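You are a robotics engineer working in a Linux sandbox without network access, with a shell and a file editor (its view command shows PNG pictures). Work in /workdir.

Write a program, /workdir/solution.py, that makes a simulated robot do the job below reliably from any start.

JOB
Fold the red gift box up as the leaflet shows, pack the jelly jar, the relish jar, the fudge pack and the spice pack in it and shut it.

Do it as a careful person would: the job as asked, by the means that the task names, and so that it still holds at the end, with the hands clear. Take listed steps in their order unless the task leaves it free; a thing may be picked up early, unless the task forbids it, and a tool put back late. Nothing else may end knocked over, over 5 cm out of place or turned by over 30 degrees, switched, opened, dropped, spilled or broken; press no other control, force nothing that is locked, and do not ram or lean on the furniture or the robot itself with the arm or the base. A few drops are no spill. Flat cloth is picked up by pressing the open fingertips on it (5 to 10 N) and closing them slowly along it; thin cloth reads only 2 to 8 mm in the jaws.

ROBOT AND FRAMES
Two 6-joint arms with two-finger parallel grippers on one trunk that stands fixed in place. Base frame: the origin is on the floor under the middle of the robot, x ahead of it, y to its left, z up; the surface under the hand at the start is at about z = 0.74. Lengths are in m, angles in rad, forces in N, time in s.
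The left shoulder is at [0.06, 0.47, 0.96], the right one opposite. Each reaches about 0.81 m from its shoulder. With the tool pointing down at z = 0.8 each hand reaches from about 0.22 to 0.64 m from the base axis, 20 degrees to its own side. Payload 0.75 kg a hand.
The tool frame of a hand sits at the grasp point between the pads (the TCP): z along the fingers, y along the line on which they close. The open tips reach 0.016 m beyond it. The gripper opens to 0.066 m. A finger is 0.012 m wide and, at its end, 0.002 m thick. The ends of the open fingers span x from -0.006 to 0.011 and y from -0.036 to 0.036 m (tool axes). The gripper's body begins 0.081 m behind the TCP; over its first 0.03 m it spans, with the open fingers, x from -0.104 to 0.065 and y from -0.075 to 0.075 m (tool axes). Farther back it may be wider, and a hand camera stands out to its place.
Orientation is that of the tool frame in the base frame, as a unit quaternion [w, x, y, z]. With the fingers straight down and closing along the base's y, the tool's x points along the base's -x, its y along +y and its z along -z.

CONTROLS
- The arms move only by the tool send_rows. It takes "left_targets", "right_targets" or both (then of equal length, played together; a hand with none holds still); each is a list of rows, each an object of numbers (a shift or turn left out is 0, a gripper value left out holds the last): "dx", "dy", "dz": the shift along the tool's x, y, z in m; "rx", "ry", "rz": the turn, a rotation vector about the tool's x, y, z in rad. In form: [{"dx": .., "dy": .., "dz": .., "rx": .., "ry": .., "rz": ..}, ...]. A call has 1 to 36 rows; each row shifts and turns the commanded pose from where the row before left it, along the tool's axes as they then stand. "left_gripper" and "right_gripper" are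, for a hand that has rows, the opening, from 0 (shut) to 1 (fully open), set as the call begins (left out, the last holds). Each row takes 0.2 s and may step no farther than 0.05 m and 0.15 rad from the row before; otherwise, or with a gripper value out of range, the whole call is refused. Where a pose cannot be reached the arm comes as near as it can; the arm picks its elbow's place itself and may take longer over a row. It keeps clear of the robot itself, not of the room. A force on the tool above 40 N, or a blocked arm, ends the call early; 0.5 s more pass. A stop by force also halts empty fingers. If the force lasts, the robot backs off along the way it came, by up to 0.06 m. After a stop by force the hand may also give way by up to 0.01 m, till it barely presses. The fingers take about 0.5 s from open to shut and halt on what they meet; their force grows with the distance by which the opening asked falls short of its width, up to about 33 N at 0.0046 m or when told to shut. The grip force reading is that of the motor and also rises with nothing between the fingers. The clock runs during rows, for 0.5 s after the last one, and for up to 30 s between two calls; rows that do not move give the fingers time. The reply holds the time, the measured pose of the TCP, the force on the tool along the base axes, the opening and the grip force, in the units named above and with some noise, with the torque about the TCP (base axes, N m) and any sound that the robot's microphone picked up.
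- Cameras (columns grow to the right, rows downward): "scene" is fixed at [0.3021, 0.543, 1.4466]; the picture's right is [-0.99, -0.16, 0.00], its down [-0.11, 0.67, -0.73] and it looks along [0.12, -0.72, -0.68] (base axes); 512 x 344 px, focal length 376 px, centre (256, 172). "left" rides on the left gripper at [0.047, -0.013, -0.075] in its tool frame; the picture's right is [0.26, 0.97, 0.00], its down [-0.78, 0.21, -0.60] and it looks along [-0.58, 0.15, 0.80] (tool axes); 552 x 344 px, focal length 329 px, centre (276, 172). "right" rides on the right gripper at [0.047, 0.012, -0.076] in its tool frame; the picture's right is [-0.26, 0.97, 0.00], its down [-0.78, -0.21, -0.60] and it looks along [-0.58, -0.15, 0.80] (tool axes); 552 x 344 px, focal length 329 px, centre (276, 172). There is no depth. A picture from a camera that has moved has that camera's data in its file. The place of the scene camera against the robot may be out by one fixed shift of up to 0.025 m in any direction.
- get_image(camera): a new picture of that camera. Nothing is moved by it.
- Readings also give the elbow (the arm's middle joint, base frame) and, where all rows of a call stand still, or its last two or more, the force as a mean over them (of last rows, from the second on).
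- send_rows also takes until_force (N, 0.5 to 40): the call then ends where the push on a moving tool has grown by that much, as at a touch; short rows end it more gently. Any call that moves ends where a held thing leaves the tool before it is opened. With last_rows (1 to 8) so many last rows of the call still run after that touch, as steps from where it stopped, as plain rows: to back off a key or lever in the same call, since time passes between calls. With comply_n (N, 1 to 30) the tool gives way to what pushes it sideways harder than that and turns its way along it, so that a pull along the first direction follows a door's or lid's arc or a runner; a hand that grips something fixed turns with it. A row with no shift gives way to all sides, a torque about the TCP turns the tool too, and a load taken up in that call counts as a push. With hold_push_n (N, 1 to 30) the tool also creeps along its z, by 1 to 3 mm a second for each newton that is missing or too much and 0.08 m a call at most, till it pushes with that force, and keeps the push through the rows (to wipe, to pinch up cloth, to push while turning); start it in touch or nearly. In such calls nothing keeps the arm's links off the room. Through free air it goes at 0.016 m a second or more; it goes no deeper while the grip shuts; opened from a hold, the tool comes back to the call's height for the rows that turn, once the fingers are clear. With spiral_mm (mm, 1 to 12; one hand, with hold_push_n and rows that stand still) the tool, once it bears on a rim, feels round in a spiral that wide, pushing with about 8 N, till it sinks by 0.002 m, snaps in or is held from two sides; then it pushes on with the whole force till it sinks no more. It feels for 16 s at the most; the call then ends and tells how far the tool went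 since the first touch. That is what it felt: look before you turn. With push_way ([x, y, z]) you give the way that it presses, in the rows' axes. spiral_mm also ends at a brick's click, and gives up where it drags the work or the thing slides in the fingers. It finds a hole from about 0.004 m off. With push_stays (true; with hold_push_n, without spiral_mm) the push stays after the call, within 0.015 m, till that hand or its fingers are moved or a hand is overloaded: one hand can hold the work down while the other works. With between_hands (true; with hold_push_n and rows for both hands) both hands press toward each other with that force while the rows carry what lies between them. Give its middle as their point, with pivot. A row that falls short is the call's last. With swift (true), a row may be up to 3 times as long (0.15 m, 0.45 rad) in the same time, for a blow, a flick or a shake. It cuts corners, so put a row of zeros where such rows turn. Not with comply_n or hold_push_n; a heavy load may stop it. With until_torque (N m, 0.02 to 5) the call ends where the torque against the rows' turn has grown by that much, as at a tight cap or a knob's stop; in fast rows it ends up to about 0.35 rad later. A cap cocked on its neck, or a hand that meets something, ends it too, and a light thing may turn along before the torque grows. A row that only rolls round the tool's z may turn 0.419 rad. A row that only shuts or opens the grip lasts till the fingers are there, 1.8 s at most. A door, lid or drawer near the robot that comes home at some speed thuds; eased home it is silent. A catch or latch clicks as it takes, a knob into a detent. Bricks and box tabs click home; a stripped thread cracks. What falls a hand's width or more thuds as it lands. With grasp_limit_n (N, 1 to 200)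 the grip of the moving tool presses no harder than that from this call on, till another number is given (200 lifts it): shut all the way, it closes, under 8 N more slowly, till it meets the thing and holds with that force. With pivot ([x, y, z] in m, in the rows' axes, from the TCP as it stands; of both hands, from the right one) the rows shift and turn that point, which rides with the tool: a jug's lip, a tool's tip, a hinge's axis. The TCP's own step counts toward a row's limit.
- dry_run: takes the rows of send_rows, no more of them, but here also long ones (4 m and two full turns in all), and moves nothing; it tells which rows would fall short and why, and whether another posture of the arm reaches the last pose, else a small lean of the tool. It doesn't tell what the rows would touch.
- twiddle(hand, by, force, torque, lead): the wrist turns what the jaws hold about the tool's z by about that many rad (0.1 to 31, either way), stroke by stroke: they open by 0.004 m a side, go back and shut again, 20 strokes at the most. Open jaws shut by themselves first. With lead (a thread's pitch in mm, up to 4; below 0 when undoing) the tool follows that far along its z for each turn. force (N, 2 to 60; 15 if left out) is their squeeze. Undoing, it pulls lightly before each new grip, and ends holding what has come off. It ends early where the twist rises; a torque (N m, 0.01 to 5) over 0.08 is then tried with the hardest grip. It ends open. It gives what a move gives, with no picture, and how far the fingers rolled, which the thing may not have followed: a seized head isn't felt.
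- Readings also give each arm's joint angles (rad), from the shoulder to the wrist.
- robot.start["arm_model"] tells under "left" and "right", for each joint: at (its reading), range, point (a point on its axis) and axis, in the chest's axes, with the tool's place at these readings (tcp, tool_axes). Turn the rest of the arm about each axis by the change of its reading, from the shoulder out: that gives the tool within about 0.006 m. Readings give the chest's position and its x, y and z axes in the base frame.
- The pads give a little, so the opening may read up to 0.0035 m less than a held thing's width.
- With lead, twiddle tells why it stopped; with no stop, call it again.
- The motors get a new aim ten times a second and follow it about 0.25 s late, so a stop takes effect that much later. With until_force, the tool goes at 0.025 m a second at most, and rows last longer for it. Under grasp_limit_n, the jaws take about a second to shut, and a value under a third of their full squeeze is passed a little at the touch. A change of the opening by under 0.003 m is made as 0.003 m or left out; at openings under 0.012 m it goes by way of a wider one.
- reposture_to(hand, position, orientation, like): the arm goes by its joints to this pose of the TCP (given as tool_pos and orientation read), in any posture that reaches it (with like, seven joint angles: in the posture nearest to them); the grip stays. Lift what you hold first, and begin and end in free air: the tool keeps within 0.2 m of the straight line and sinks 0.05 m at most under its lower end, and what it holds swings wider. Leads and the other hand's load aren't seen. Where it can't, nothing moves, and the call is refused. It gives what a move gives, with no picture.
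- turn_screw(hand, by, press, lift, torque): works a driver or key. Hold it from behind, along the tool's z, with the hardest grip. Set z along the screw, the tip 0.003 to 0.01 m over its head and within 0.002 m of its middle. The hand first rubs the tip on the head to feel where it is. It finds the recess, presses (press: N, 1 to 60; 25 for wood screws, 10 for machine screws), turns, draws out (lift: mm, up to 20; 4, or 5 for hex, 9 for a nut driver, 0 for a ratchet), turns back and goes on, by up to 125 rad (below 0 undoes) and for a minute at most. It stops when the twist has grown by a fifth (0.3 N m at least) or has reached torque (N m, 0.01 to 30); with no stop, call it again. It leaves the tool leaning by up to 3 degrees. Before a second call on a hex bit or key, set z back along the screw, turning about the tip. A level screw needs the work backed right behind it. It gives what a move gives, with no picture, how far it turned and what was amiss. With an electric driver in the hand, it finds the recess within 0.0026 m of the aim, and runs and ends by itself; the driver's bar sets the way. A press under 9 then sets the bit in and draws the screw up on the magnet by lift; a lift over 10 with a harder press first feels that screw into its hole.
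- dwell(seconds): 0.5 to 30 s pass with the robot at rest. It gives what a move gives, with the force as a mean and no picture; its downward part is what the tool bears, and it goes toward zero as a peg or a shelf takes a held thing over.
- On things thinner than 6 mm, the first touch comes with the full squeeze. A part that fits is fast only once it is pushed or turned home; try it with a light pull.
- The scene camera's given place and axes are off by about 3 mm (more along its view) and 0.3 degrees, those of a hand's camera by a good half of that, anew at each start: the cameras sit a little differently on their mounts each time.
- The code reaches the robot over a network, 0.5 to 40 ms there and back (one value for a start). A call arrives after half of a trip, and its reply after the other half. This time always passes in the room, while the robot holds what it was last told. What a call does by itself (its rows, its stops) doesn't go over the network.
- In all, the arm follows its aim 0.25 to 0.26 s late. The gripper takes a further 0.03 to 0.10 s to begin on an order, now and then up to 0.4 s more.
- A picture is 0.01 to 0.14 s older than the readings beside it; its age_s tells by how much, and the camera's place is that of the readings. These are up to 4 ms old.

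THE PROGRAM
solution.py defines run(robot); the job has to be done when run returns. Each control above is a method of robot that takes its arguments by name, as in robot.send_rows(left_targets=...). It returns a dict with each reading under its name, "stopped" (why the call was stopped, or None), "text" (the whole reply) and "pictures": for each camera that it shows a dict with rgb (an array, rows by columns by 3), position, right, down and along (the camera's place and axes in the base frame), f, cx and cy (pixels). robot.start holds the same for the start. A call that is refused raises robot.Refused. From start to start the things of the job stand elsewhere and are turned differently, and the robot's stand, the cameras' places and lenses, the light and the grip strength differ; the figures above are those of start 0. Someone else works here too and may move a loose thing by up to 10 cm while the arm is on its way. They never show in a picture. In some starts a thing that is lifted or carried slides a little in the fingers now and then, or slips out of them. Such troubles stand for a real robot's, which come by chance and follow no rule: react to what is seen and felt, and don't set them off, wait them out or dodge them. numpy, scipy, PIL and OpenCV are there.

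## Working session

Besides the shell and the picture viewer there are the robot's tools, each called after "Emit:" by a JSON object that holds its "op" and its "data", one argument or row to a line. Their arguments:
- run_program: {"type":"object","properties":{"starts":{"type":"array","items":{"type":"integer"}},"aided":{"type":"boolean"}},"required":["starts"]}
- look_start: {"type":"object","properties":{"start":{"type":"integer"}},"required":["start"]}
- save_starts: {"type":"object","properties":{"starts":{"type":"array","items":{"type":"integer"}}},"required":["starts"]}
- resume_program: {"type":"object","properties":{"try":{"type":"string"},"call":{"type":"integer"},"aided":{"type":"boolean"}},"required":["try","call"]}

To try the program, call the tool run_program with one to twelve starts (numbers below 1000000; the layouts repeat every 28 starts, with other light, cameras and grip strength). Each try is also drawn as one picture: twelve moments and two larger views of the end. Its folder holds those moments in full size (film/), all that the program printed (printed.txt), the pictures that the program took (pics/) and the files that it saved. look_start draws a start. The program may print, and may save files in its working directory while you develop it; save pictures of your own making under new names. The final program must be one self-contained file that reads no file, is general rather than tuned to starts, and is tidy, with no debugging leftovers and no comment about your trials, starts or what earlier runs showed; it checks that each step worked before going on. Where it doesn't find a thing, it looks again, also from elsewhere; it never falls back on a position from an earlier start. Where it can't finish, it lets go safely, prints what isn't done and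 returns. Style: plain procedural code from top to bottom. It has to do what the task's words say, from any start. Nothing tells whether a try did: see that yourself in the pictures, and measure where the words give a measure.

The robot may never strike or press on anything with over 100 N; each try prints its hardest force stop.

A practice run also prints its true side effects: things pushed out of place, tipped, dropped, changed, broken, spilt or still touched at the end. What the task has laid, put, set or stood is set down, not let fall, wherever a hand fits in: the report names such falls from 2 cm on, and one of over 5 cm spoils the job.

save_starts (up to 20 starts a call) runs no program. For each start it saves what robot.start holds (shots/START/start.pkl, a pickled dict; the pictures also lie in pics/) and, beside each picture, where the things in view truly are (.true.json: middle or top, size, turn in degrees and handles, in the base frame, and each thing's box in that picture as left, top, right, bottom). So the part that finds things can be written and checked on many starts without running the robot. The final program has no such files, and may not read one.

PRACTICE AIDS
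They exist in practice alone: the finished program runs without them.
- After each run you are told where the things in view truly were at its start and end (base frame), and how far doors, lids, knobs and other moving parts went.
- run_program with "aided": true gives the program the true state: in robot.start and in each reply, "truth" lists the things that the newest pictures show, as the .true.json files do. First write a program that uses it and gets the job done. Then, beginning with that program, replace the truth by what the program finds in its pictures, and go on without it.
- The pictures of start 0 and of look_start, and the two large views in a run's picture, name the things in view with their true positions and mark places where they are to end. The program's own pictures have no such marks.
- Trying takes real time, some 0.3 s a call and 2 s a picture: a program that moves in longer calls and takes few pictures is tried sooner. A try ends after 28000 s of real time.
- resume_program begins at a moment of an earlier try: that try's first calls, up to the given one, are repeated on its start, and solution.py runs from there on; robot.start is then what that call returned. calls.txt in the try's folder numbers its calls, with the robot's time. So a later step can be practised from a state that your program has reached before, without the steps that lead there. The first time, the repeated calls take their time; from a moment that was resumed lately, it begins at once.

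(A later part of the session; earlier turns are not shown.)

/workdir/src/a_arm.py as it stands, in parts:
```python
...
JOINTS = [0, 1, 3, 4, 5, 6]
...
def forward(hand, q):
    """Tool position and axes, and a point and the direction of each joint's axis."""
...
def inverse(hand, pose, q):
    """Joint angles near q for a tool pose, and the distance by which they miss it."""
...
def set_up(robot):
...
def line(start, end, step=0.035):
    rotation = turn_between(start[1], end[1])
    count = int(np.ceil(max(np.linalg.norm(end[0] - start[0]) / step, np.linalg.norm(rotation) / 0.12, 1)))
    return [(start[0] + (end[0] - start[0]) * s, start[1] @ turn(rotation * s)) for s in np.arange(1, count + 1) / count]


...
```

```bash
cd /workdir; cat runs/015_start26/printed.txt | cut -c1-260; echo ------; cat runs/015_start3/printed.txt | cut -c1-260; ls runs/015_start26 runs/015_start26/pics runs/015_start26/film; cat dev/geo.py dev/mont.py
```

```text
cal [0.97 0.99 0.94 0.98 0.83 0.82 0.89 0.8  0.79 0.77 0.88 0.89] bias [0.3 2.  0. ] 0.15 cpu 0.7
    [-16.   1.  -3.  32.  17. -20.] [ 0.7 -1.1  0.5  2.9  0.5  0.4]
    [ -6.  -5.  -1.  46. -13. -83.] [-0.1 -0.4  0.   0.7 -0.7 -0.4]
19 14s == survey  | 290 10 741 y-4 t0
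21 22s == dragged  | 284 4 741 y-3 t0
23 29s   down [202.  152.4   0.3] g66.1  | 289 8 742 y-2 t0
24 30s   butt [207.3 144.7   0.3] g66.1  | 289 8 742 y-2 t0
25 34s   up [201.2 106.9  41. ] g66.1 lw=6 rw=2 | 293 12 742 y-3 t0
26 35s   off [202.3 116.2  52. ] g66.1 lw=6 rw=2 | 293 12 742 y-3 t0
28 41s   at wing [200.  106.8  16.3] g29.9 rw=2? | 302 13 742 y-4 t0
29 42s   pinched [200.2 106.6  16.3] g0.0 lw=6 rw=2? | 302 14 742 y-4 t0
30 44s   fold [ 25 -20  36   0] [189.3 105.7  41.9] g0.0 lw=6 rw=2? | 303 14 742 y-4 t0
31 46s   fold [ 50 -35  28   0] [169.6 107.3  75.3] g0.0 lw=6 rw=2? | 303 14 742 y-4 t0
32 48s   fold [ 90 -48  12  10] [111.9 109.7 114.4] g0.0 lw=6 rw=2? | 303 14 742 y-4 t0
33 50s   fold [130 -55   0  25] [ 39.3 110.7 118.1] g0.0 lw=6? rw=2? | 303 14 742 y-4 t0
34 52s   fold [165 -60 -15  25] [-12.  109.6  89.3] g0.0 lw=6? rw=2? | 303 14 742 y-4 t0
38 70s   return [ 97.7 110.3 128.7] g0.0 lw=6 rw=2? | 303 15 742 y-4 t0
39 72s   let go [104.7 170.  140.2] g65.9 lw=6 rw=2? | 303 15 742 y-4 t0
40 72s == back lw=6 rw=2? | 303 15 742 y-4 t0
   ! call 41 stopped in row 16 (left hand): the force on the tool passed its limit at 47 N (the readings are from after the stop); the commanded pose is now the measured one ['stopped in row 16 (left hand): the force on the tool passed its limit at 47 N (the r
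42 79s == work lw=6? rw=2? | 354 1 742 y-6 t0
   ! call 44 None ["right hand out of reach, approached as far as the arm can: row 12 (row 12: the arm would meet the robot's body; short by 0.004 m and 0.0 rad)"]
44 88s   down [-130.8   42.4   20.7] g65.9 lw=6? rw=2? | 357 -5 741 y-5 t0
   ! call 45 None ["right hand out of reach, approached as far as the arm can: row 1 (row 1: the arm would meet the robot's body; short by 0.007 m and 0.0 rad)"]
45 88s   butt [-130.8   42.4   20.6] g65.9 lw=6? rw=2? | 357 -5 741 y-5 t0
   ! call 46 None ["right hand out of reach, approached as far as the arm can: row 1 (row 1: the arm would meet the robot's body; short by 0.02 m and 0.035 rad)"]
46 89s   up [-130.9   42.4   20.5] g65.9 lw=6? rw=2? | 357 -5 741 y-5 t0
47 91s   off [-107.9   47.6   57.9] g65.9 lw=6? rw=2? | 357 -5 741 y-5 t0
   ! call 49 None ["right hand out of reach, approached as far as the arm can: row 3 (row 3: the arm would meet the robot's body; short by 0.011 m and 0.0 rad)"]
49 98s   over [-132.8   47.4   20.4] g65.9 lw=6? rw=2? | 359 10 742 y-6 t0
   ! call 53 None ["right hand out of reach, approached as far as the arm can: row 1 (row 1: the arm would meet the robot's body; short by 0.032 m and 0.105 rad)"]
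53 114s   let go [-101.5   50.3   21.7] g65.9 lw=6? rw=2? | 360 9 742 y-6 t0
54 114s == front lw=6? rw=2? | 360 9 742 y-6 t0
------
cal [0.99 0.97 0.96 0.96 0.94 0.89 0.9  0.87 0.88 0.76 0.93 0.95] bias [-1.1 -1.7  0. ] -0.13 cpu 0.7
    [-8.  0. -1. 28. 10. 73.] [ 0.2  0.8 -0.3 -1.  -1.  -0.7]
    [-2. -2.  1.  9.  7. 13.] [ 1.   0.7  0.  -0.9  0.2 -0.1]
19 14s == survey  | 305 -45 741 y-6 t0
21 22s == dragged  | 290 -9 742 y2 t0
23 28s   down [201.9 154.6   0.4] g66.1  | 294 -6 742 y3 t0
24 30s   butt [209.1 144.4   0.3] g66.1  | 295 -6 742 y3 t0
25 33s   up [203.7 109.6  44.7] g65.5  | 295 -7 742 y3 t0
26 34s   off [202.5 117.5  52.7] g65.5  | 295 -7 742 y3 t0
28 40s   at wing [198.4 105.3  15.6] g29.5  | 304 -6 742 y2 t0
29 41s   pinched [198.8 104.8  15.2] g0.0  | 304 -6 742 y2 t0
30 43s   fold [ 25 -20  36   0] [189.9 106.3  42.8] g0.0  | 304 -6 742 y2 t0
31 45s   fold [ 50 -35  28   0] [170.3 107.5  75.9] g0.0  | 304 -6 742 y2 t0
32 47s   fold [ 90 -48  12  10] [112.2 111.4 114.8] g0.0  | 304 -6 742 y2 t0
33 49s   fold [130 -55   0  25] [ 39.9 111.4 118.9] g0.0  | 304 -6 742 y2 t0
34 51s   fold [155 -60 -15  25] [  5.7 110.4 100.4] g0.0  | 304 -6 742 y2 t0
38 69s   return [ 96.5 110.7 128.7] g0.0  | 305 -5 742 y2 t0
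39 71s   let go [105.8 168.9 140.1] g66.1  | 305 -5 742 y2 t0
40 71s == back  | 305 -5 742 y2 t0
   ! call 41 stopped in row 16 (left hand): the force on the tool passed its limit at 41 N (the readings are from after the stop); the commanded pose is now the measured one ['stopped in row 16 (left hand): the force on the tool passed its limit at 41 N (the r
42 78s == work  | 349 0 742 y-5 t0
   ! call 44 None ["right hand out of reach, approached as far as the arm can: row 10 (row 10: the arm would meet the robot's body; short by 0.018 m and 0.0 rad)"]
44 86s   down [-134.3   43.9   43. ] g65.9  | 351 -5 741 y-4 t0
   ! call 45 None ["right hand out of reach, approached as far as the arm can: row 1 (row 1: the arm would meet the robot's body; short by 0.009 m and 0.017 rad)"]
45 87s   butt [-134.2   44.    42.8] g65.9  | 351 -5 741 y-4 t0
   ! call 46 None ["right hand out of reach, approached as far as the arm can: row 2 (row 2: the arm would meet the robot's body; short by 0.015 m and 0.0 rad)"]
46 88s   up [-126.9   44.6   17.6] g65.9  | 351 -5 741 y-4 t0
47 90s   off [-107.7   46.5   57.9] g65.9  | 351 -5 741 y-4 t0
   ! call 49 None ["right hand out of reach, approached as far as the arm can: row 3 (row 3: the arm would meet the robot's body; short by 0.018 m and 0.0 rad)"]
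49 96s   over [-130.1   45.5   30.2] g65.9  | 352 5 742 y-5 t0
53 115s   let go [-51.6  39.1  97.3] g65.9  | 353 4 742 y-5 t0
54 115s == front  | 353 4 742 y-5 t0
runs/015_start26:
calls.txt
film
film.png
log.pkl
marks.pkl
pics
printed.txt
solution.py

runs/015_start26/film:
00_0s.png
01_12s.png
02_20s.png
03_29s.png
04_39s.png
05_52s.png
06_67s.png
07_79s.png
08_91s.png
09_96s.png
10_113s.png
11_114s.png

runs/015_start26/pics:
000_left.json
000_left.png
000_right.json
000_right.png
000_scene.json
000_scene.png
002_left.json
002_left.png
003_right.json
003_right.png
005_left.json
005_left.png
006_right.json
006_right.png
009_left.json
009_left.png
010_right.json
010_right.png
012_left.json
012_left.png
013_right.json
013_right.png
016_left.json
016_left.png
017_right.json
017_right.png
019_left.json
019_left.png
020_right.json
020_right.png
021_scene.json
021_scene.png
043_scene.json
043_scene.png
044_right.json
044_right.png
049_scene.json
049_scene.png
063_scene.json
063_scene.png
064_left.json
064_left.png
068_scene.json
068_scene.png
from scipy.spatial import ConvexHull
from PIL import Image
def boxpts(x, y, z): return np.array([[a, b, c] for a in x for b in y for c in z], float)
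def cyl(a, b, r, n=10):
    f = frame(b - a, [0.3, 0.5, 0.81]); t = np.arange(n) * 2 * np.pi / n
    ring = r * (np.outer(np.cos(t), f[:, 0]) + np.outer(np.sin(t), f[:, 1]))
    return np.vstack([a + ring, b + ring])
FING = np.array([[-1, 0, 16], [8.6, 0, 16], [-1, 1, 16], [8.6, 1, 16], [-17, 18, -24], [18, 18, -24], [-27, 6, -50], [23, 6, -44], [-27, 26, -50], [23, 25, -44],
                   [-30, 7, -60], [28, 7, -56], [-30, 27, -60], [28, 27, -56], [-30, 7, -75], [28, 7, -75], [-30, 27, -75], [28, 27, -75]]) / 1000
def hand_parts(h, p, R, gap, q=None):
    s = 1 if h == 'left' else -1
    L = {'f+': FING + [0, gap / 2, 0], 'f-': (FING + [0, gap / 2, 0]) * [1, -1, 1], 'rail': boxpts((-.03, .03), (-.078, .078), (-.075, -.11)),
         'cam': boxpts((.03, .066), (-s * .013 - .014, -s * .013 + .014), (-.074, -.103)), 'block': boxpts((-.11, -.03), (-.025, .025), (-.098, -.15)),
         'wrist': boxpts((-.032, .032), (-.036, .036), (-.11, -.22))}
    out = {k: v @ R.T + p for k, v in L.items()}
    if q is not None:
        pts = fk(MODEL[h], q)[2]; out['fore'] = cyl(pts[3], pts[5], 0.035); out['upper'] = cyl(pts[1], pts[3], 0.045)
    return out
def panel_parts(o, B, ang):
    F = panel_frames(ang); out = {}
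    for n in NAMES:
        p = outline(n); P = np.vstack([np.c_[p, np.full(len(p), z)] for z in (0, CARD)])
        out[n] = (P @ F[n][0].T + F[n][1]) @ B.T + o
    return out
def gjk(A, Bq, it=40):
    """distance between hulls (Frank-Wolfe style); 0 when they overlap"""
    from scipy.optimize import nnls
    D = (A[:, None] - Bq[None]).reshape(-1, 3)
    w, _ = nnls(np.vstack([D.T, np.full(len(D), 10.)]), np.r_[0, 0, 0, 10.], maxiter=2000)
    return np.linalg.norm(w @ D)
PLAT = boxpts((-0.2, 0.18), (-0.7, 0.7), (0.79, 0.833))
def clear(parts, others, below=0.012):
    out = []
    for a, A in parts.items():
        for b, Bq in others.items():
            if (A.min(0) - Bq.max(0)).max() > below or (Bq.min(0) - A.max(0)).max() > below: continue
            d = gjk(A, Bq)
            if d < below: out.append((a, b, round(d * 1000)))
    return out
def draw(groups, eye, at, size=(520, 400), f=700):
    C = frame(np.array(at) - eye, [0, 0, -1]); im = np.full((size[1], size[0], 3), 235, np.uint8); zb = np.full(im.shape[:2], 0.0)
    X, Y = np.meshgrid(np.arange(size[0]), np.arange(size[1]))
    for parts, col in groups:
        for P in parts.values():
            H = ConvexHull(P, qhull_options='QJ'); Q = (P - eye) @ C; px = Q[:, :2] / Q[:, 2:] * f + np.array(size) / 2
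            for s, e in zip(H.simplices, H.equations):
                if e[:3] @ eye + e[3] < 0 or Q[s, 2].min() < 0.02: continue
                A = np.c_[px[s], np.ones(3)]
                if abs(np.linalg.det(A)) < 1: continue
                k = np.linalg.solve(A, 1 / Q[s, 2]); m = np.zeros(im.shape[:2], np.uint8); cv2.fillConvexPoly(m, np.int32(px[s]), 1)
                iy, ix = np.nonzero(m); iz = np.minimum(k[0] * ix + k[1] * iy + k[2], (1 / Q[s, 2]).max()); v = iz > zb[iy, ix]
                zb[iy[v], ix[v]] = iz[v]; im[iy[v], ix[v]] = np.array(col) * (0.62 + 0.38 * (e[:3] @ unit([-0.4, -0.3, 0.85])))
    return im
import sys, glob, pickle, numpy as np
from PIL import Image, ImageDraw
# usage: mont.py run [cols] [scale] [from] [to]
d=sorted(glob.glob(f'/workdir/runs/{sys.argv[1]}*'))[-1]
cols=int(sys.argv[2]) if len(sys.argv)>2 else 3
sc=float(sys.argv[3]) if len(sys.argv)>3 else 1
fs=[f for f in sorted(glob.glob(d+'/pics/*.png')) if not f.split('/')[-1].startswith('000')]
if len(sys.argv)>4: fs=eval('fs['+sys.argv[4]+']') if ':' in sys.argv[4] else [fs[int(i)] for i in sys.argv[4].split(',')]
W,H=int(552*sc),int(344*sc)
out=Image.new('RGB',(W*cols,H*((len(fs)+cols-1)//cols)))
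for i,f in enumerate(fs):
    im=Image.open(f).convert('RGB')
    if 'scene' not in f: im=im.rotate(180)
    im=Image.fromarray((255*(np.array(im)/255.)**0.7).astype(np.uint8))
    im=im.resize((int(im.width*sc),H),Image.LANCZOS); ImageDraw.Draw(im).text((3,3),f.split('/')[-1],fill=(255,255,0))
    out.paste(im,(W*(i%cols),H*(i//cols)))
out.save('/workdir/v/a.png'); print(d,len(fs))
```

View /workdir/start0/pics/000_scene.png

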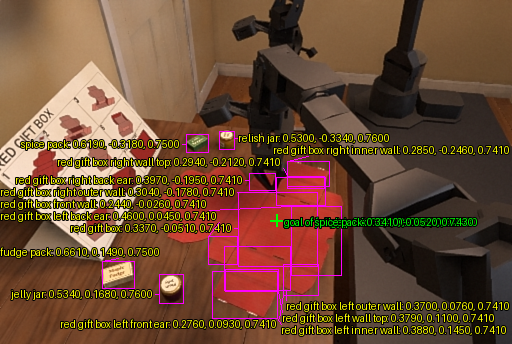

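View /workdir/runs/015_start26/film.png

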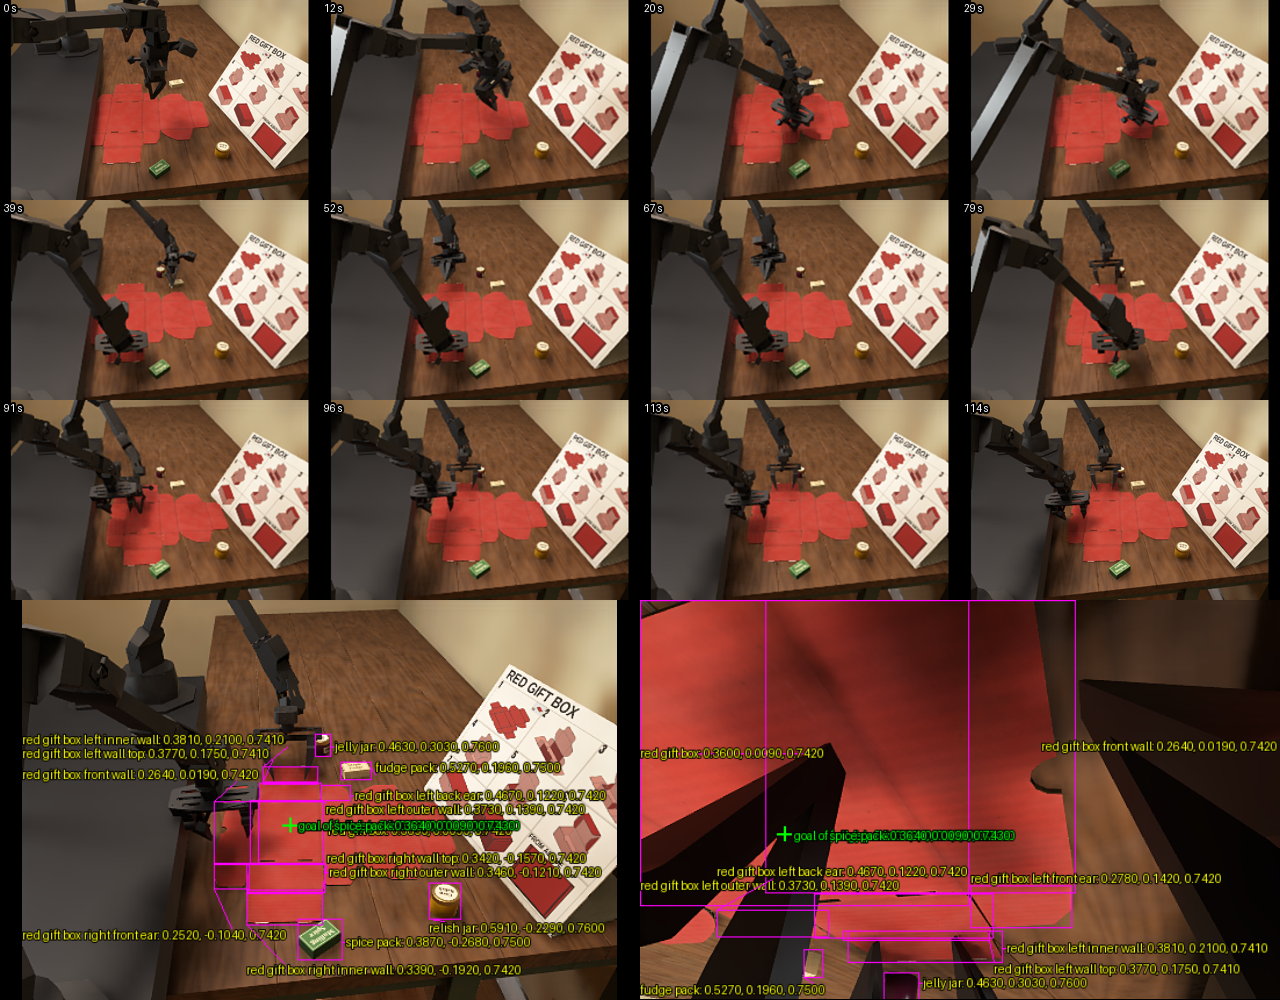

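```bash
cd /workdir; cat dev/e8.py; cat dev/exp.py | head -100; cat runs/014_start0/printed.txt | cut -c1-200
```

```text
def run(robot):
    init(robot); S['quiet'] = True
    park(); snap('scene')
    RL = bf(12, -38, [0, 1, 0])
    tips('left', [(0.09, 0.085, 0.1), (0.09, 0.085, 0.015)], RL, grip=0)
    tips('left', [(0.09, 0.085, -0.003)], step=0.005); say('hold', 'left'); box_frame()
    R = bf(5, 12, [0, 1, 0]); off = (0.0038, -0.033, 0.016); u = 0.09; L = 0.0595
    arc = lambda a, r: (u, -0.095 - r * np.cos(d2r(a)), 0.0015 + r * np.sin(d2r(a)))
    tips('right', [(u, -0.162, 0.1), (u, -0.162, 0.01)], R, off); say('above', 'right', off)
    tips('right', [(u, -0.162, 0.001)], R, off, step=0.004); say('hover', 'right', off)
    tips('right', [(u, -0.1495, 0.001)], R, off, step=0.004); say('butt', 'right', off)
    tips('right', [arc(a, L - 0.005) for a in np.linspace(0, 70, 15)[1:]], R, off); say('arc', 'right', off)
    tips('right', [arc(70, L + 0.012)], R, off); say('release', 'right', off)
    for A, T in ((90, 0), (90, 0), (90, 20), (105, 0), (120, 0), (120, 0), (120, 20), (135, 0), (150, 0), (160, 0)):
        now = S['truth']['right back ear']['now']; lo = max(now - 20, 8); box_frame()
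        tips('right', [arc(max(now, 50), L + 0.015), arc(lo, L + 0.015), arc(lo, L - 0.012)] + [arc(a, L - 0.012) for a in np.arange(A, lo, -5)[::-1]], R, off); say('push %d' % A, 'right', off)
        if T: robot.dwell(seconds=T)
        if A == 150: snap('right', 'scene')
        tips('right', [arc(a, L - 0.012) for a in np.arange(A, lo, -10)] + [arc(lo, L + 0.015)], R, off); say('   back', 'right', off)
    S['r'] = robot.dwell(seconds=30); note(S['r']); say('   later')
    snap('scene')
import pickle
HANDS = ('left', 'right')
DOWN = frame([0, 0, -1], [0, 1, 0])
SLACK = np.array([2.8, 10.4, 0, 6.3, 2.8, 3.5, 3.3]) / 1000
S = {'quiet': False}
OFFS = {337: [[-7.1, 11.7, -6.8, 9.6, 6.0, -10.0], [11.4, 6.1, -0.6, -47.3, -0.8, 14.2]], 290: [[-14.4, 0.9, -4.9, 32.6, 15.6, -18.0], [-7.8, -4.5, -1.4, 47.3, -9.9, -79.1]],
        313: [[-13.7, 7.8, -12.4, -6.2, 54.7, -21.0], [16.4, 6.1, -5.2, -23.6, -22.0, 36.4]]}
MODEL = {'left': {'at': [0.95522, 0.51801, 0.0, 0.95155, 0.0014, 1.68808, 0.95155], 'range': [[-3.05433, 3.05433], [-1.81514, 1.22173], [0.0, 0.0], [0.03491, 3.10669], [-3.05433, 3.05433], [-1.8326, 2.19911], [-3.05433, 3.05433]], 'point': [[0.06, 0.47, -0.0481], [0.06, 0.47, 0.0], [0.06, 0.47, 0.0], [0.1756, 0.3065, 0.2312], [0.2905, 0.144, 0.2514], [0.348, 0.0628, 0.2615], [0.3469, 0.0641, 0.1568]], 'axis': [[0.0, 0.0, -1.0], [0.8164, 0.5774, 0.0], [0.0, 0.0, 0.0], [0.8164, 0.5774, 0.0], [-0.5745, 0.8123, -0.1011], [0.8165, 0.5773, -0.0014], [0.0104, -0.0123, 0.9999]], 'slides': [False, False, False, False, False, False, False], 'tcp': [0.346, 0.0653, 0.0618], 'tool_axes': [[-0.9999, 0.003, 0.0097], [0.0031, 0.9999, 0.0123], [-0.0096, 0.0123, -0.9999]]}, 'right': {'at': [0.70389, 0.10263, 0.0, 1.52332, 0.00332, 1.53013, 0.70197], 'range': [[-3.05433, 3.05433], [-1.81514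, 1.22173], [0.0, 0.0], [0.03491, 3.10669], [-3.05433, 3.05433], [-1.8326, 2.19911], [-3.05433, 3.05433]], 'point': [[0.06, -0.47, -0.048], [0.06, -0.47, 0.0], [0.06, -0.47, 0.0], [0.1286, -0.4118, 0.2923], [0.2808, -0.2825, 0.2813], [0.3569, -0.2179, 0.2758], [0.3555, -0.2186, 0.171]], 'axis': [[0.0, 0.0, 1.0], [-0.6472, 0.7623, 0.0], [0.0, 0.0, 0.0], [-0.6472, 0.7623, 0.0], [0.7611, 0.6462, -0.0552], [-0.6471, 0.7624, 0.0033], [-0.0133, -0.0069, -0.9999]], 'slides': [False, False, False, False, False, False, False], 'tcp': [0.3544, -0.2193, 0.076], 'tool_axes': [[-0.9999, -0.0009, 0.0125], [-0.001, 1.0, -0.0069], [-0.0125, -0.0069, -0.9999]]}}
def read_pose(r, h):
    return np.array(r[h + '_tool_pos']), quat_R(r[h + '_orientation'])
def pose(r, h):
    q = np.array(r[h + '_joint angles']); p0, R0 = fk(MODEL[h], q)[:2]; p1, R1 = fk(MODEL[h], q + S['off'][h])[:2]
    return np.array(r[h + '_tool_pos']) + p1 - p0, R1
def sync(h):
    S['cmd'][h] = read_pose(S['r'], h); S['des'][h] = pose(S['r'], h)
    S['q'][h] = ik(MODEL[h], *S['des'][h], S['r'][h + '_joint angles'])[0]; S['s'][h] = np.zeros(7)
def init(robot, key=None):
    S['robot'] = robot; S['r'] = robot.start; S['log'] = []
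    S.update(cmd={}, des={}, q={}, s={}, truth={}); note(robot.start)
    key = key or round(S['truth']['red gift box']['centre'][0] * 1000)
    S['off'] = {h: np.insert(np.array(o) / 1000, 2, 0) for h, o in zip(HANDS, OFFS[key])}
    for h in HANDS: sync(h)
    if 'red gift box' in S['truth']: box_frame()
def note(r):
    t = r.get('truth') or []
    if isinstance(t, dict): t = t['things']
    for x in t: S['truth'][x['name'].replace('red gift box ', '')] = x
    S['seen'] = [x['name'].replace('red gift box ', '') for x in t]
def angles():
    b = S['truth'].get('red gift box')
    return ' '.join('%s=%.0f' % (''.join(w[0] for w in n.split()), S['truth'][n]['now']) for n in sorted(S['seen']) if abs(S['truth'][n].get('now', 0)) > .5) + (' box %s %s t%s' % (b['centre'], b['yaw'], b['tilt']) if 'red gift box' in S['seen'] else '')
def path(p0, R0, p1, R1, step=0.03, turn=0.11):
    w = logR(R0.T @ R1)
    n = int(max(1, np.ceil(np.linalg.norm(p1 - p0) / step), np.ceil(np.linalg.norm(w) / turn)))
    return [(p0 + (p1 - p0) * i / n, R0 @ rv(w * i / n)) for i in range(1, n + 1)]
def play(poses, **k):
    n = max(len(v) for v in poses.values())
    for a in range(0, n, 36):
        args = dict(k)
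        for h, seq in poses.items():
            seq = (list(seq) + [seq[-1]] * n)[a:min(n, a + 36)]
            p, R = S['cmd'][h]; rows = []; m = MODEL[h]
            for p1, R1 in seq:
                q, e = ik(m, p1, R1, S['q'][h])
                if e > 0.002: print('UNREACHABLE', h, p1, round(e, 4), q)
                S['s'][h] = np.clip(S['s'][h] + (q - S['q'][h]) / 0.0015, -1, 1); S['q'][h] = q; S['des'][h] = (p1, R1)
                p1, R1 = fk(m, q - S['off'][h] + SLACK * S['s'][h])[:2]
                R1 = Rot.from_matrix(R1).as_matrix()
                d = R.T @ (p1 - p); w = logR(R.T @ R1)
                rows.append(dict(zip(('dx', 'dy', 'dz', 'rx', 'ry', 'rz'), map(float, np.r_[d, w])))); p, R = p1, R1
            S['cmd'][h] = (p, R); args[h + '_targets'] = rows
        r = S['robot'].send_rows(**args); S['r'] = r; note(r)
        extra = [l for l in r['text'].split('\n') if not l.startswith(('left_', 'right_', 'chest', 'clock', 'left joints', 'right joints', 'stops so far'))]
        S['log'].append(dict(r={a: b for a, b in r.items() if a != 'pictures'}, cmd=dict(S['cmd']), des=dict(S['des']), hands=list(poses)))
        for h in poses:
            pm, Rm = pose(r, h); p, R = S['des'][h]
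            if not S['quiet'] or extra: print('%.1f' % r['clock'], h[0], 'err', np.round(S['B'].T @ (pm - p) * 1000, 1), 'F', r[h + '_wrist_force'], 'gap', r[h + '_finger_gap'], extra or '', angles())
            if r['stopped'] or any('reach' in l for l in extra): sync(h)
        if r['stopped']: break
    return r
def go(h, p, R=None, step=0.03, turn=0.11, grip=None, **k):
    if R is None: R = S['des'][h][1]
    if grip is not None: k[h + '_gripper'] = grip
    return play({h: path(*S['des'][h], np.array(p, float), R, step, turn)}, **k)
def snap(*cams):
    for c in cams:
        r = S['robot'].get_image(camera=c); note(r)
        S['log'].append(dict(pic=r['pictures'][c], cam=c, r={a: b for a, b in S['r'].items() if a != 'pictures'}, truth=r.get('truth')))
    return r['pictures'][c]
def save():
    pickle.dump(S['log'], open('log.pkl', 'wb'))
TZ = 0.74
def box_frame():
    b = S['truth']['red gift box']; a = np.radians(b['yaw'] + 90)
    S['o'] = np.array([b['centre'][0], b['centre'][1], TZ]); S['B'] = rv([0, 0, a])
def W(u, v, z):
    return S['o'] + S['B'] @ np.array([u, v, z], float)
def d2r(a): return np.radians(a)
MID = (0.0038, 0, 0.016)
def tip_at(h, off=MID):
    p, R = pose(S['r'], h); return S['B'].T @ (p + R @ np.array(off) - S['o'])
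def tips(h, pts, R=None, off=MID, step=0.03, grip=None, **k):
    seq = []; p0, R0 = S['des'][h]
    if grip is not None: k[h + '_gripper'] = grip
    for i, P in enumerate(pts):
        Ri = R0 if R is None else (R[i] if isinstance(R, list) else R)
        p = W(*P) - Ri @ np.array(off)
        seq += path(p0, R0, p, Ri, step); p0, R0 = p, Ri
    return play({h: seq}, **k)
def say(label, h=None, off=MID):
    print(label, np.round(tip_at(h, off) * 1000, 1) if h else '', angles())
SH = {'left': np.array([0.06, 0.47, 0.96]), 'right': np.array([0.06, -0.47, 0.96])}
def nat(h, P, tilt, y=(0, 1, 0)):
    d = np.array(P) - SH[h]; d[2] = 0; d = unit(d)
    return frame(d * np.sin(d2r(tilt)) + [0, 0, -np.cos(d2r(tilt))], S['B'] @ np.array(y, float))
def bf(tu, tv, y):
    """Tool leaning so that it points tu, tv degrees toward +u, +v."""
    return S['B'] @ frame([np.tan(d2r(tu)), np.tan(d2r(tv)), -1], y)
def park():
    play({h: path(*S['des'][h], np.array([0.33, sg * 0.40, 1.0]), DOWN) for h, sg in zip(HANDS, (1, -1))})
hold [89.5 80.4  1.6]  box [0.338, -0.052, 0.742] -105.0 t0
above [  88.1 -163.1   10.5]  box [0.338, -0.053, 0.742] -105.0 t0
hover [  87.8 -164.2   -0.3]  box [0.338, -0.053, 0.742] -105.0 t0
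butt [  91.1 -156.3   -0.2]  box [0.339, -0.052, 0.742] -105.0 t0
arc [  94.3 -118.6   54.5] rbe=65 box [0.343, -0.05, 0.742] -105.0 t0
release [  91.5 -121.3   64.4] rbe=29 box [0.343, -0.05, 0.742] -105.0 t0
push 90 [ 90.3 -99.5  46.8] rbe=88 box [0.343, -0.05, 0.742] -105.0 t0
   back [  92.5 -168.6   12.9] rbe=43 box [0.343, -0.05, 0.742] -105.0 t0
push 90 [ 90.8 -97.7  46.4] rbe=91 box [0.343, -0.05, 0.742] -105.0 t0
   back [  90.9 -164.2   26.6] rbe=46 box [0.343, -0.05, 0.742] -105.0 t0
push 90 [ 90.9 -98.3  46.5] rbe=90 box [0.343, -0.05, 0.742] -105.0 t0
   back [  91.2 -164.4   32.2] rbe=54 box [0.344, -0.051, 0.742] -105.0 t0
push 105 [ 89.8 -85.5  45.7] rbe=106 box [0.344, -0.051, 0.742] -105.0 t0
   back [  89.5 -156.8   43.1] rbe=57 box [0.344, -0.051, 0.742] -105.0 t0
push 120 [ 90.2 -75.5  41.4] rbe=119 box [0.344, -0.051, 0.742] -105.0 t0
   back [  90.9 -155.4   45.3] rbe=62 box [0.344, -0.051, 0.742] -105.0 t0
push 120 [ 90.4 -75.3  41.1] rbe=120 box [0.344, -0.051, 0.742] -105.0 t0
   back [  90.5 -150.9   50.1] rbe=65 box [0.344, -0.051, 0.742] -105.0 t0
push 120 [ 90.1 -74.3  40.8] rbe=121 box [0.344, -0.051, 0.742] -105.0 t0
   back [  88.9 -148.8   51.9] rbe=73 box [0.344, -0.051, 0.742] -105.0 t0
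push 135 [ 89.9 -65.   34. ] rbe=136 box [0.344, -0.051, 0.742] -105.0 t0
   back [  90.1 -141.4   55.7] rbe=76 box [0.344, -0.051, 0.742] -105.0 t0
push 150 [ 91.1 -56.1  25.7] rbe=151 box [0.344, -0.051, 0.742] -105.0 t0
   back [  90.4 -138.1   60.2] rbe=82 box [0.344, -0.051, 0.742] -105.0 t0
push 160 [ 89.8 -53.5  16.1] rbe=163 box [0.344, -0.051, 0.742] -105.0 t0
   back [  89.6 -132.1   65.9] rbe=88 box [0.344, -0.051, 0.742] -105.0 t0
   later  rbe=88 box [0.344, -0.051, 0.742] -105.0 t0
```

```bash
cd /workdir; for i in 5 6 7; do echo "== e$i"; cat dev/e$i.py | cut -c1-220; done; for r in 010_start0 011_start0 013_start0; do echo "== $r"; head -30 runs/$r/printed.txt | cut -c1-160; done; python3 - <<'E'
import json
t=json.load(open('/workdir/shots/0/pics/000_scene.true.json'))
t=t if isinstance(t,list) else t['things']
for x in t[:4]: print(x)
E
```

```text
== e5
def run(robot):
    init(robot); box_frame(); B = S['B']; S['quiet'] = True
    RL = nat('left', W(0.08, 0.06, 0), 30)
    u = 0.088
    tip('left', W(u, 0.06, 0.03), RL, grip=0)
    tip('left', W(u, 0.06, -0.002), RL); print('   tip', tip_at('left'))
    def ear(): return S['truth']['right back ear']['now']
    off = (0.0025, -0.034, 0.016)
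    RR = B @ rv([d2r(35), 0, 0]) @ DOWN
    tip('right', W(u, -0.175, 0.05), RR, off, grip=1)
    snap('right')
    tip('right', W(u, -0.175, 0.015), RR, off)
    tip('right', W(u, -0.175, -0.001), RR, off, step=0.005); t = tip_at('right', off); z = t[2]; print(t)
    for v in (0.05, 0.04, 0.035):
        tip('left', W(u, v, -0.002), RL, step=0.004); print('   tip', tip_at('left'), tip_at('right', off), angles())
    snap('right')
    vh = t[1] + 0.057
    def arc(a, r): return (u, vh - r * np.cos(d2r(a)), z + r * np.sin(d2r(a)))
    tips('right', [arc(a, 0.055) for a in range(0, 31, 5)], off=off); print(tip_at('right', off), angles())
    snap('right', 'scene')
    for A in [40, 60, 90, 110, 130, 150]:
        tips('right', [arc(a, 0.04) for a in range(A - 30, A + 1, 10)], off=off); print('A', A, tip_at('right', off), S['r']['right_wrist_force'], angles())
        if A == 110: snap('scene', 'right')
        tips('right', [arc(a, 0.04) for a in range(A, max(0, A - 81), -10)], off=off); print('  back', angles())
        note(robot.dwell(seconds=5)); print('  later', angles())
    snap('scene')
    save()
== e6
def run(robot):
    init(robot); box_frame(); S['quiet'] = True
    rng = np.random.default_rng(int(S['o'][0] * 1e4))
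    park = {'left': [0.33, 0.42, 1.0], 'right': [0.33, -0.42, 1.0]}
    for h in HANDS: go(h, park[h], DOWN)
    snap('scene')
    for h in HANDS:
        sg = 1 if h == 'left' else -1; n = 0
        while n < 22:
            P = W(rng.uniform(-0.05, 0.2), sg * rng.uniform(-0.08, 0.2), rng.uniform(0.08, 0.22))
            R = rv([0, 0, rng.uniform(-1.7, 1.7)]) @ DOWN
            R = rv([-sg * rng.uniform(-0.1, 0.9), 0, 0]) @ rv([0, rng.uniform(-0.6, 0.4), 0]) @ R
            q, e = ik(S['model'][h], P, R, S['q'][h])
            look = R @ [-0.58, sg * 0.15, 0.8]; c = P + R @ [0.047, 0, -0.075]
            if look[2] > -0.4 or e > 1e-4 or q[1] > 1.1 or q[3] < 0.35 or abs(q[5]) < 0.35 or abs(q[4]) > 1.7 or abs(q[6]) > 2.8 or q[5] > 2.1: continue
            g = S['B'].T @ (c + look * (0.74 - c[2]) / look[2] - S['o'])
            if not (-0.03 < g[0] < 0.25 and abs(g[1]) < 0.15) or (P - 0.15 * R[:, 2])[0] < 0.2 or P[0] < 0.26: continue
            qq = S['q'][h]; ok = True
            for p1, R1 in path(*S['des'][h], P, R):
                q2, e = ik(S['model'][h], p1, R1, qq); ok &= e < 1e-4 and np.abs(q2 - qq).max() < 0.3 and q2[3] > 0.3; qq = q2
            if not ok: continue
            go(h, P, R); robot.dwell(seconds=0.5); S['r'] = robot.dwell(seconds=0.5); r = robot.get_image(camera=h)
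            S['log'].append(dict(pic=r['pictures'][h], cam=h, r=S['r'], s=S['s'][h].copy())); n += 1
        go(h, park[h], DOWN)
    save()
== e7
def run(robot):
    init(robot); S['quiet'] = True
    park(); snap('scene')
    RL = nat('left', W(0.09, 0.03, 0), 25)
    tips('left', [(0.09, 0.03, 0.1), (0.09, 0.03, 0.015)], RL, grip=0)
    tips('left', [(0.09, 0.03, -0.003)], step=0.005); say('hold', 'left'); box_frame()
    R = bf(5, 12, [0, 1, 0]); off = (0.0038, -0.033, 0.016); u = 0.09; L = 0.0595
    arc = lambda a, r: (u, -0.095 - r * np.cos(d2r(a)), 0.0015 + r * np.sin(d2r(a)))
    tips('right', [(u, -0.162, 0.1), (u, -0.162, 0.01)], R, off); say('above', 'right', off)
    tips('right', [(u, -0.162, -0.002)], R, off, step=0.004); say('touch', 'right', off); z = tip_at('right', off)[2]
    tips('right', [(u, -0.162, z + 0.001)], R, off, step=0.004); say('hover', 'right', off)
    tips('right', [(u, -0.1495, z + 0.001)], R, off, step=0.004); say('butt', 'right', off)
    snap('right', 'scene')
    for a0, a1 in ((0, 15), (15, 30), (30, 45), (45, 60)):
        tips('right', [arc(a, L - 0.005) for a in np.linspace(a0, a1, 4)[1:]], R, off); say('arc %d' % a1, 'right', off)
    snap('right', 'scene')
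    tips('right', [arc(60, L + 0.012)], R, off); say('release', 'right', off)
    S['r'] = robot.dwell(seconds=3); note(S['r']); say('later')
    for A in (75, 90, 105, 120, 140, 160):
        now = S['truth']['right back ear']['now']
        tips('right', [arc(max(now, 50), L + 0.015), arc(max(now - 20, 8), L + 0.015), arc(max(now - 20, 8), L - 0.012)] + [arc(a, L - 0.012) for a in np.arange(max(now - 20, 8), A + 1, 5)], R, off); say('push %d' % A, '
        if A == 120: snap('right', 'scene')
        tips('right', [arc(a, L - 0.012) for a in np.arange(A, max(A - 80, 8), -10)], R, off); say('   back', 'right', off)
        S['r'] = robot.dwell(seconds=3); note(S['r']); say('   later')
        tips('right', [arc(max(A - 80, 8), L + 0.015)], R, off)
    snap('scene')
== 010_start0
   tip [0.0901 0.0581 0.0052]
  pic right  box [0.337, -0.052, 0.742] -105.0 t0
[ 0.0885 -0.1738  0.0033]
UNREACHABLE left [ 0.4389 -0.0202  0.7558] 0.0129 [0.8667 1.2217 0.     0.4925 0.1488 1.312  0.5728]
UNREACHABLE left [ 0.4381 -0.0234  0.7558] 0.0254 [0.8712 1.2217 0.     0.455  0.1476 1.3302 0.5803]
   tip [0.0905 0.045  0.0141] [ 0.0884 -0.1737  0.0032]  box [0.338, -0.053, 0.741] -105.0 t0
UNREACHABLE left [ 0.4372 -0.0267  0.7558] 0.038 [0.8758 1.2217 0.     0.4174 0.1465 1.3486 0.5878]
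UNREACHABLE left [ 0.4364 -0.0299  0.7558] 0.0507 [0.8803 1.2217 0.     0.3797 0.1455 1.3671 0.5952]
UNREACHABLE left [ 0.4355 -0.0331  0.7558] 0.076 [0.8847 1.2217 0.     0.4062 0.1452 1.3547 0.598 ]
   tip [0.094  0.0372 0.0322] [ 0.0884 -0.1737  0.0032]  box [0.338, -0.053, 0.741] -105.0 t0
UNREACHABLE left [ 0.4348 -0.0355  0.7558] 0.0841 [0.8881 1.2217 0.     0.3899 0.1446 1.3628 0.6027]
UNREACHABLE left [ 0.4342 -0.0379  0.7558] 0.0989 [0.8914 1.2217 0.     0.4718 0.1448 1.3241 0.6002]
   tip [0.0824 0.0415 0.0055] [ 0.0884 -0.1737  0.0032]  box [0.338, -0.053, 0.742] -105.0 t0
  pic right  box [0.338, -0.053, 0.742] -105.0 t0
[ 0.0861 -0.1642  0.0293]  box [0.338, -0.053, 0.742] -105.0 t0
  pic right  box [0.338, -0.053, 0.742] -105.0 t0
  pic scene  box [0.338, -0.053, 0.742] -105.0 t0
A 40 [ 0.0868 -0.146   0.0268] [-0.9, -0.2, -9.0]  box [0.338, -0.053, 0.741] -105.0 t0
  back  box [0.338, -0.053, 0.741] -105.0 t0
  later  box [0.338, -0.053, 0.741] -105.0 t0
A 60 [ 0.0863 -0.1375  0.0357] [-0.6, -0.1, -7.5]  box [0.338, -0.053, 0.741] -105.0 t0
  back  box [0.338, -0.053, 0.741] -105.0 t0
  later  box [0.338, -0.053, 0.741] -105.0 t0
A 90 [ 0.0875 -0.1163  0.0412] [-6.3, -4.8, 2.4]  box [0.338, -0.053, 0.741] -105.0 t0
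  back  box [0.338, -0.053, 0.741] -105.0 t0
  later  box [0.338, -0.053, 0.741] -105.0 t0
A 110 [ 0.084  -0.1034  0.0396] [-8.1, -6.8, 3.3]  box [0.338, -0.053, 0.741] -105.0 t0
  pic scene  box [0.338, -0.053, 0.741] -105.0 t0
  pic right  box [0.338, -0.053, 0.741] -105.0 t0
  back  box [0.338, -0.053, 0.741] -105.0 t0
== 011_start0
   tip [0.0924 0.0555 0.0088]
  pic right  box [0.34, -0.055, 0.742] -105.0 t0
[ 0.0885 -0.1739  0.0032]
   tip [0.0964 0.0514 0.0089] [ 0.0884 -0.1738  0.0031]  box [0.343, -0.059, 0.742] -105.0 t0
   tip [0.0997 0.045  0.009 ] [ 0.0892 -0.1733  0.003 ]  box [0.344, -0.066, 0.742] -105.0 t0
   tip [0.1011 0.0418 0.0093] [ 0.0908 -0.1724  0.0032]  box [0.345, -0.069, 0.742] -105.0 t0
  pic right  box [0.345, -0.069, 0.742] -105.0 t0
[ 0.0857 -0.1646  0.0295]  box [0.345, -0.069, 0.742] -106.0 t0
  pic right  box [0.345, -0.069, 0.742] -106.0 t0
  pic scene  box [0.345, -0.069, 0.742] -106.0 t0
A 40 [ 0.0869 -0.1457  0.0274] [-0.5, 0.2, -8.3]  box [0.345, -0.069, 0.742] -106.0 t0
  back  box [0.345, -0.069, 0.742] -106.0 t0
  later  box [0.345, -0.07, 0.742] -106.0 t0
A 60 [ 0.0854 -0.138   0.036 ] [-1.7, -0.5, -7.1]  box [0.345, -0.07, 0.742] -106.0 t0
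  back  box [0.345, -0.07, 0.742] -106.0 t0
  later  box [0.345, -0.07, 0.742] -106.0 t0
A 90 [ 0.0876 -0.1164  0.0416] [-7.8, -4.4, 4.0]  box [0.345, -0.07, 0.742] -106.0 t0
  back  box [0.345, -0.07, 0.742] -106.0 t0
  later  box [0.345, -0.07, 0.742] -106.0 t0
A 110 [ 0.0841 -0.1037  0.0392] [-7.9, -5.3, 3.6]  box [0.345, -0.07, 0.742] -106.0 t0
  pic scene  box [0.345, -0.07, 0.742] -106.0 t0
  pic right  box [0.345, -0.07, 0.742] -106.0 t0
  back  box [0.345, -0.07, 0.742] -106.0 t0
  later  box [0.345, -0.071, 0.742] -106.0 t0
A 130 [ 0.0882 -0.092   0.0321] [-7.5, -5.7, 5.4]  box [0.345, -0.071, 0.742] -106.0 t0
  back  box [0.345, -0.071, 0.742] -106.0 t0
  later  box [0.345, -0.071, 0.742] -106.0 t0
A 150 [ 0.0882 -0.0826  0.0221] [-6.6, -6.1, 5.8]  box [0.345, -0.071, 0.742] -106.0 t0
  back  box [0.345, -0.071, 0.742] -106.0 t0
  later  box [0.345, -0.071, 0.742] -106.0 t0
== 013_start0
hold [89.9 25.8  2.6]  box [0.339, -0.053, 0.742] -105.0 t0
above [  87.9 -163.2   10.3]  box [0.339, -0.054, 0.742] -105.0 t0
touch [  87.1 -163.9   -0.4]  box [0.339, -0.054, 0.742] -105.0 t0
hover [  86.2 -165.1   -0.1]  box [0.339, -0.054, 0.742] -105.0 t0
butt [  90.5 -156.8   -0.4]  box [0.34, -0.054, 0.742] -105.0 t0
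arc 15 [  91.2 -155.5   10. ] rbe=10 box [0.34, -0.054, 0.742] -104.0 t0
arc 30 [  92.5 -151.2   23.2] rbe=23 box [0.341, -0.054, 0.742] -104.0 t0
arc 45 [  93.5 -143.    36.1] rbe=37 box [0.342, -0.053, 0.742] -104.0 t0
arc 60 [  95.1 -131.8   46.5] rbe=51 box [0.343, -0.053, 0.742] -104.0 t0
release [  92.  -131.8   60.5] rbe=21 box [0.343, -0.053, 0.742] -104.0 t0
later  rbe=21 box [0.343, -0.053, 0.742] -104.0 t0
push 75 [  90.  -111.6   44.5] rbe=71 box [0.344, -0.053, 0.742] -104.0 t0
   back [  89.8 -140.9   14.8] rbe=34 box [0.344, -0.053, 0.742] -104.0 t0
   later  rbe=34 box [0.344, -0.053, 0.742] -104.0 t0
push 90 [ 90.2 -98.6  47.5] rbe=86 box [0.344, -0.053, 0.742] -104.0 t0
   back [  90.7 -139.6   16.8] rbe=42 box [0.344, -0.053, 0.742] -104.0 t0
   later  rbe=42 box [0.344, -0.053, 0.742] -104.0 t0
push 105 [ 94.9 -93.8  47.7] rbe=88 box [0.348, -0.051, 0.742] -103.0 t0
   back [  88.9 -135.4   24.9] rbe=45 box [0.349, -0.05, 0.742] -103.0 t0
   later  rbe=45 box [0.349, -0.05, 0.742] -103.0 t0
push 120 [100.8 -83.8  45.3] rbe=88 box [0.358, -0.043, 0.742] -103.0 t0
   back [  89.4 -126.7   36.2] rbe=48 box [0.358, -0.044, 0.742] -103.0 t0
   later  rbe=48 box [0.358, -0.044, 0.742] -103.0 t0
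push 140 [103.3 -73.9  35.3] rbe=88 box [0.367, -0.036, 0.742] -103.0 t0
   back [  89.1 -112.2   41.9] rbe=54 box [0.36, -0.041, 0.741] -103.0 t0
   later  rbe=54 box [0.36, -0.041, 0.742] -103.0 t0
push 160 [112.5 -65.4  26.8] rbe=84 box [0.376, -0.028, 0.742] -103.0 t0
   back [ 89.4 -96.4  45.2] rbe=62 box [0.365, -0.032, 0.742] -104.0 t0
   later  rbe=62 box [0.365, -0.032, 0.741] -104.0 t0
{'name': 'red gift box', 'centre': [0.337, -0.051, 0.741], 'size': [0.196, 0.128, 0.003], 'yaw': -105.0, 'tilt': 0, 'foot_top_z': [0.74, 0.743], 'box': [238, 192, 317, 266]}
{'name': 'jelly jar', 'centre': [0.534, 0.168, 0.76], 'size': [0.043, 0.043, 0.04], 'yaw': 33.0, 'tilt': 0, 'foot_top_z': [0.74, 0.78], 'box': [159, 274, 183, 303]}
{'name': 'red gift box inside', 'top': [0.341, -0.052, 0.743], 'size': [0.152, 0.101], 'yaw': -105.0}
{'name': 'relish jar', 'centre': [0.53, -0.334, 0.76], 'size': [0.043, 0.043, 0.04], 'yaw': 94.0, 'tilt': 0, 'foot_top_z': [0.74, 0.78], 'box': [219, 131, 234, 149]}
```

```bash
cd /workdir; cat > /tmp/k.py <<'E'
import pickle, numpy as np
exec(open('/workdir/src/a_arm.py').read())
class F: start=pickle.load(open('/workdir/shots/0/start.pkl','rb'))
set_up(F)
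import glob
X={j:[] for j in range(6)}
for f in sorted(glob.glob('/workdir/runs/0[01]*_start0/log.pkl')):
    try: L=pickle.load(open(f,'rb'))
    except Exception as e: print(f,e); continue
    for l in L:
        if not isinstance(l,dict) or 'cmd' not in l or 'hands' not in l: continue
        r=l['r']
        if r['stopped']: continue
        for h in l['hands']:
            q=np.array(r[h+'_joint angles']); qc,miss=inverse(h,l['cmd'][h],q)
            if miss>1e-3 or np.abs(qc-q).max()>0.15: continue
            p,R,pts,ax=forward(h,q); J=np.hstack([np.cross(ax,p-pts),ax])
            tau=J@np.r_[r[h+'_wrist_force'],r[h+'_moment']]
            for j in range(6): X[j].append(((qc-q)[JOINTS[j]],tau[j]))
    print(f,len(X[0]))
for j in range(6):
    a=np.array(X[j]); k=np.polyfit(a[:,0],a[:,1],1); print(j,k.round(3),'res',np.std(a[:,1]-np.polyval(k,a[:,0])).round(3),'range',a[:,0].min().round(3),a[:,0].max().round(3),a[:,1].min().round(2),a[:,1].max().round(2))
E
python3 /tmp/k.py; sed -n 38,46p runs/015_start26/calls.txt | cut -c1-300
```

```text
/workdir/runs/004_start0/log.pkl 11
/workdir/runs/009_start0/log.pkl 86
/workdir/runs/010_start0/log.pkl 103
/workdir/runs/011_start0/log.pkl 124
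/workdir/runs/012_start0/log.pkl 172
0 [-43.75   -0.179] res 0.792 range -0.012 0.036 -3.18 1.79
1 [-137.93    -0.288] res 1.642 range -0.03 0.033 -8.69 3.91
2 [-163.943    0.44 ] res 2.326 range -0.025 0.033 -5.51 5.97
3 [-10.131  -0.065] res 0.406 range -0.027 0.02 -1.41 0.73
4 [-99.843  -0.116] res 1.821 range -0.023 0.01 -5.13 5.01
5 [-2.023e+00 -2.000e-03] res 0.088 range -0.048 0.023 -0.17 0.35
38 70.0 s send_rows
39 72.2 s send_rows
40 72.2 s get_image
41 76.2 s send_rows
42 79.1 s send_rows
43 84.5 s send_rows
44 87.5 s send_rows
45 88.2 s send_rows
46 89.0 s send_rows
```

```bash
cd /workdir; cat >> /tmp/k.py <<'E'
im=np.full((600,1200,3),255,np.uint8)
for j in range(6):
    a=np.array(X[j]); ox,oy=400*(j%3)+200,300*(j//3)+150; s=140/np.percentile(np.abs(a[:,1]),97)
    cv2.line(im,(ox-190,oy),(ox+190,oy),(0,0,0)); cv2.line(im,(ox,oy-140),(ox,oy+140),(0,0,0)); cv2.putText(im,'j%d %.2f'%(j,140/s),(ox-190,oy-120),0,0.5,(0,0,0))
    for d,t in a: cv2.circle(im,(int(ox+d*5000),int(oy-np.clip(t*s,-148,148))),2,(200,0,0),-1)
    print(j,np.median(a[np.abs(a[:,0])>0.002,1]/a[np.abs(a[:,0])>0.002,0]))
cv2.imwrite('/workdir/v/a.png',im)
E
python3 /tmp/k.py | tail -6
```

```text
0 -27.63845458305991
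1 -134.93081383890558
2 -236.15822836847977
3 -14.318603401875876
4 -92.62411429885725
5 -2.1845964422274076
```

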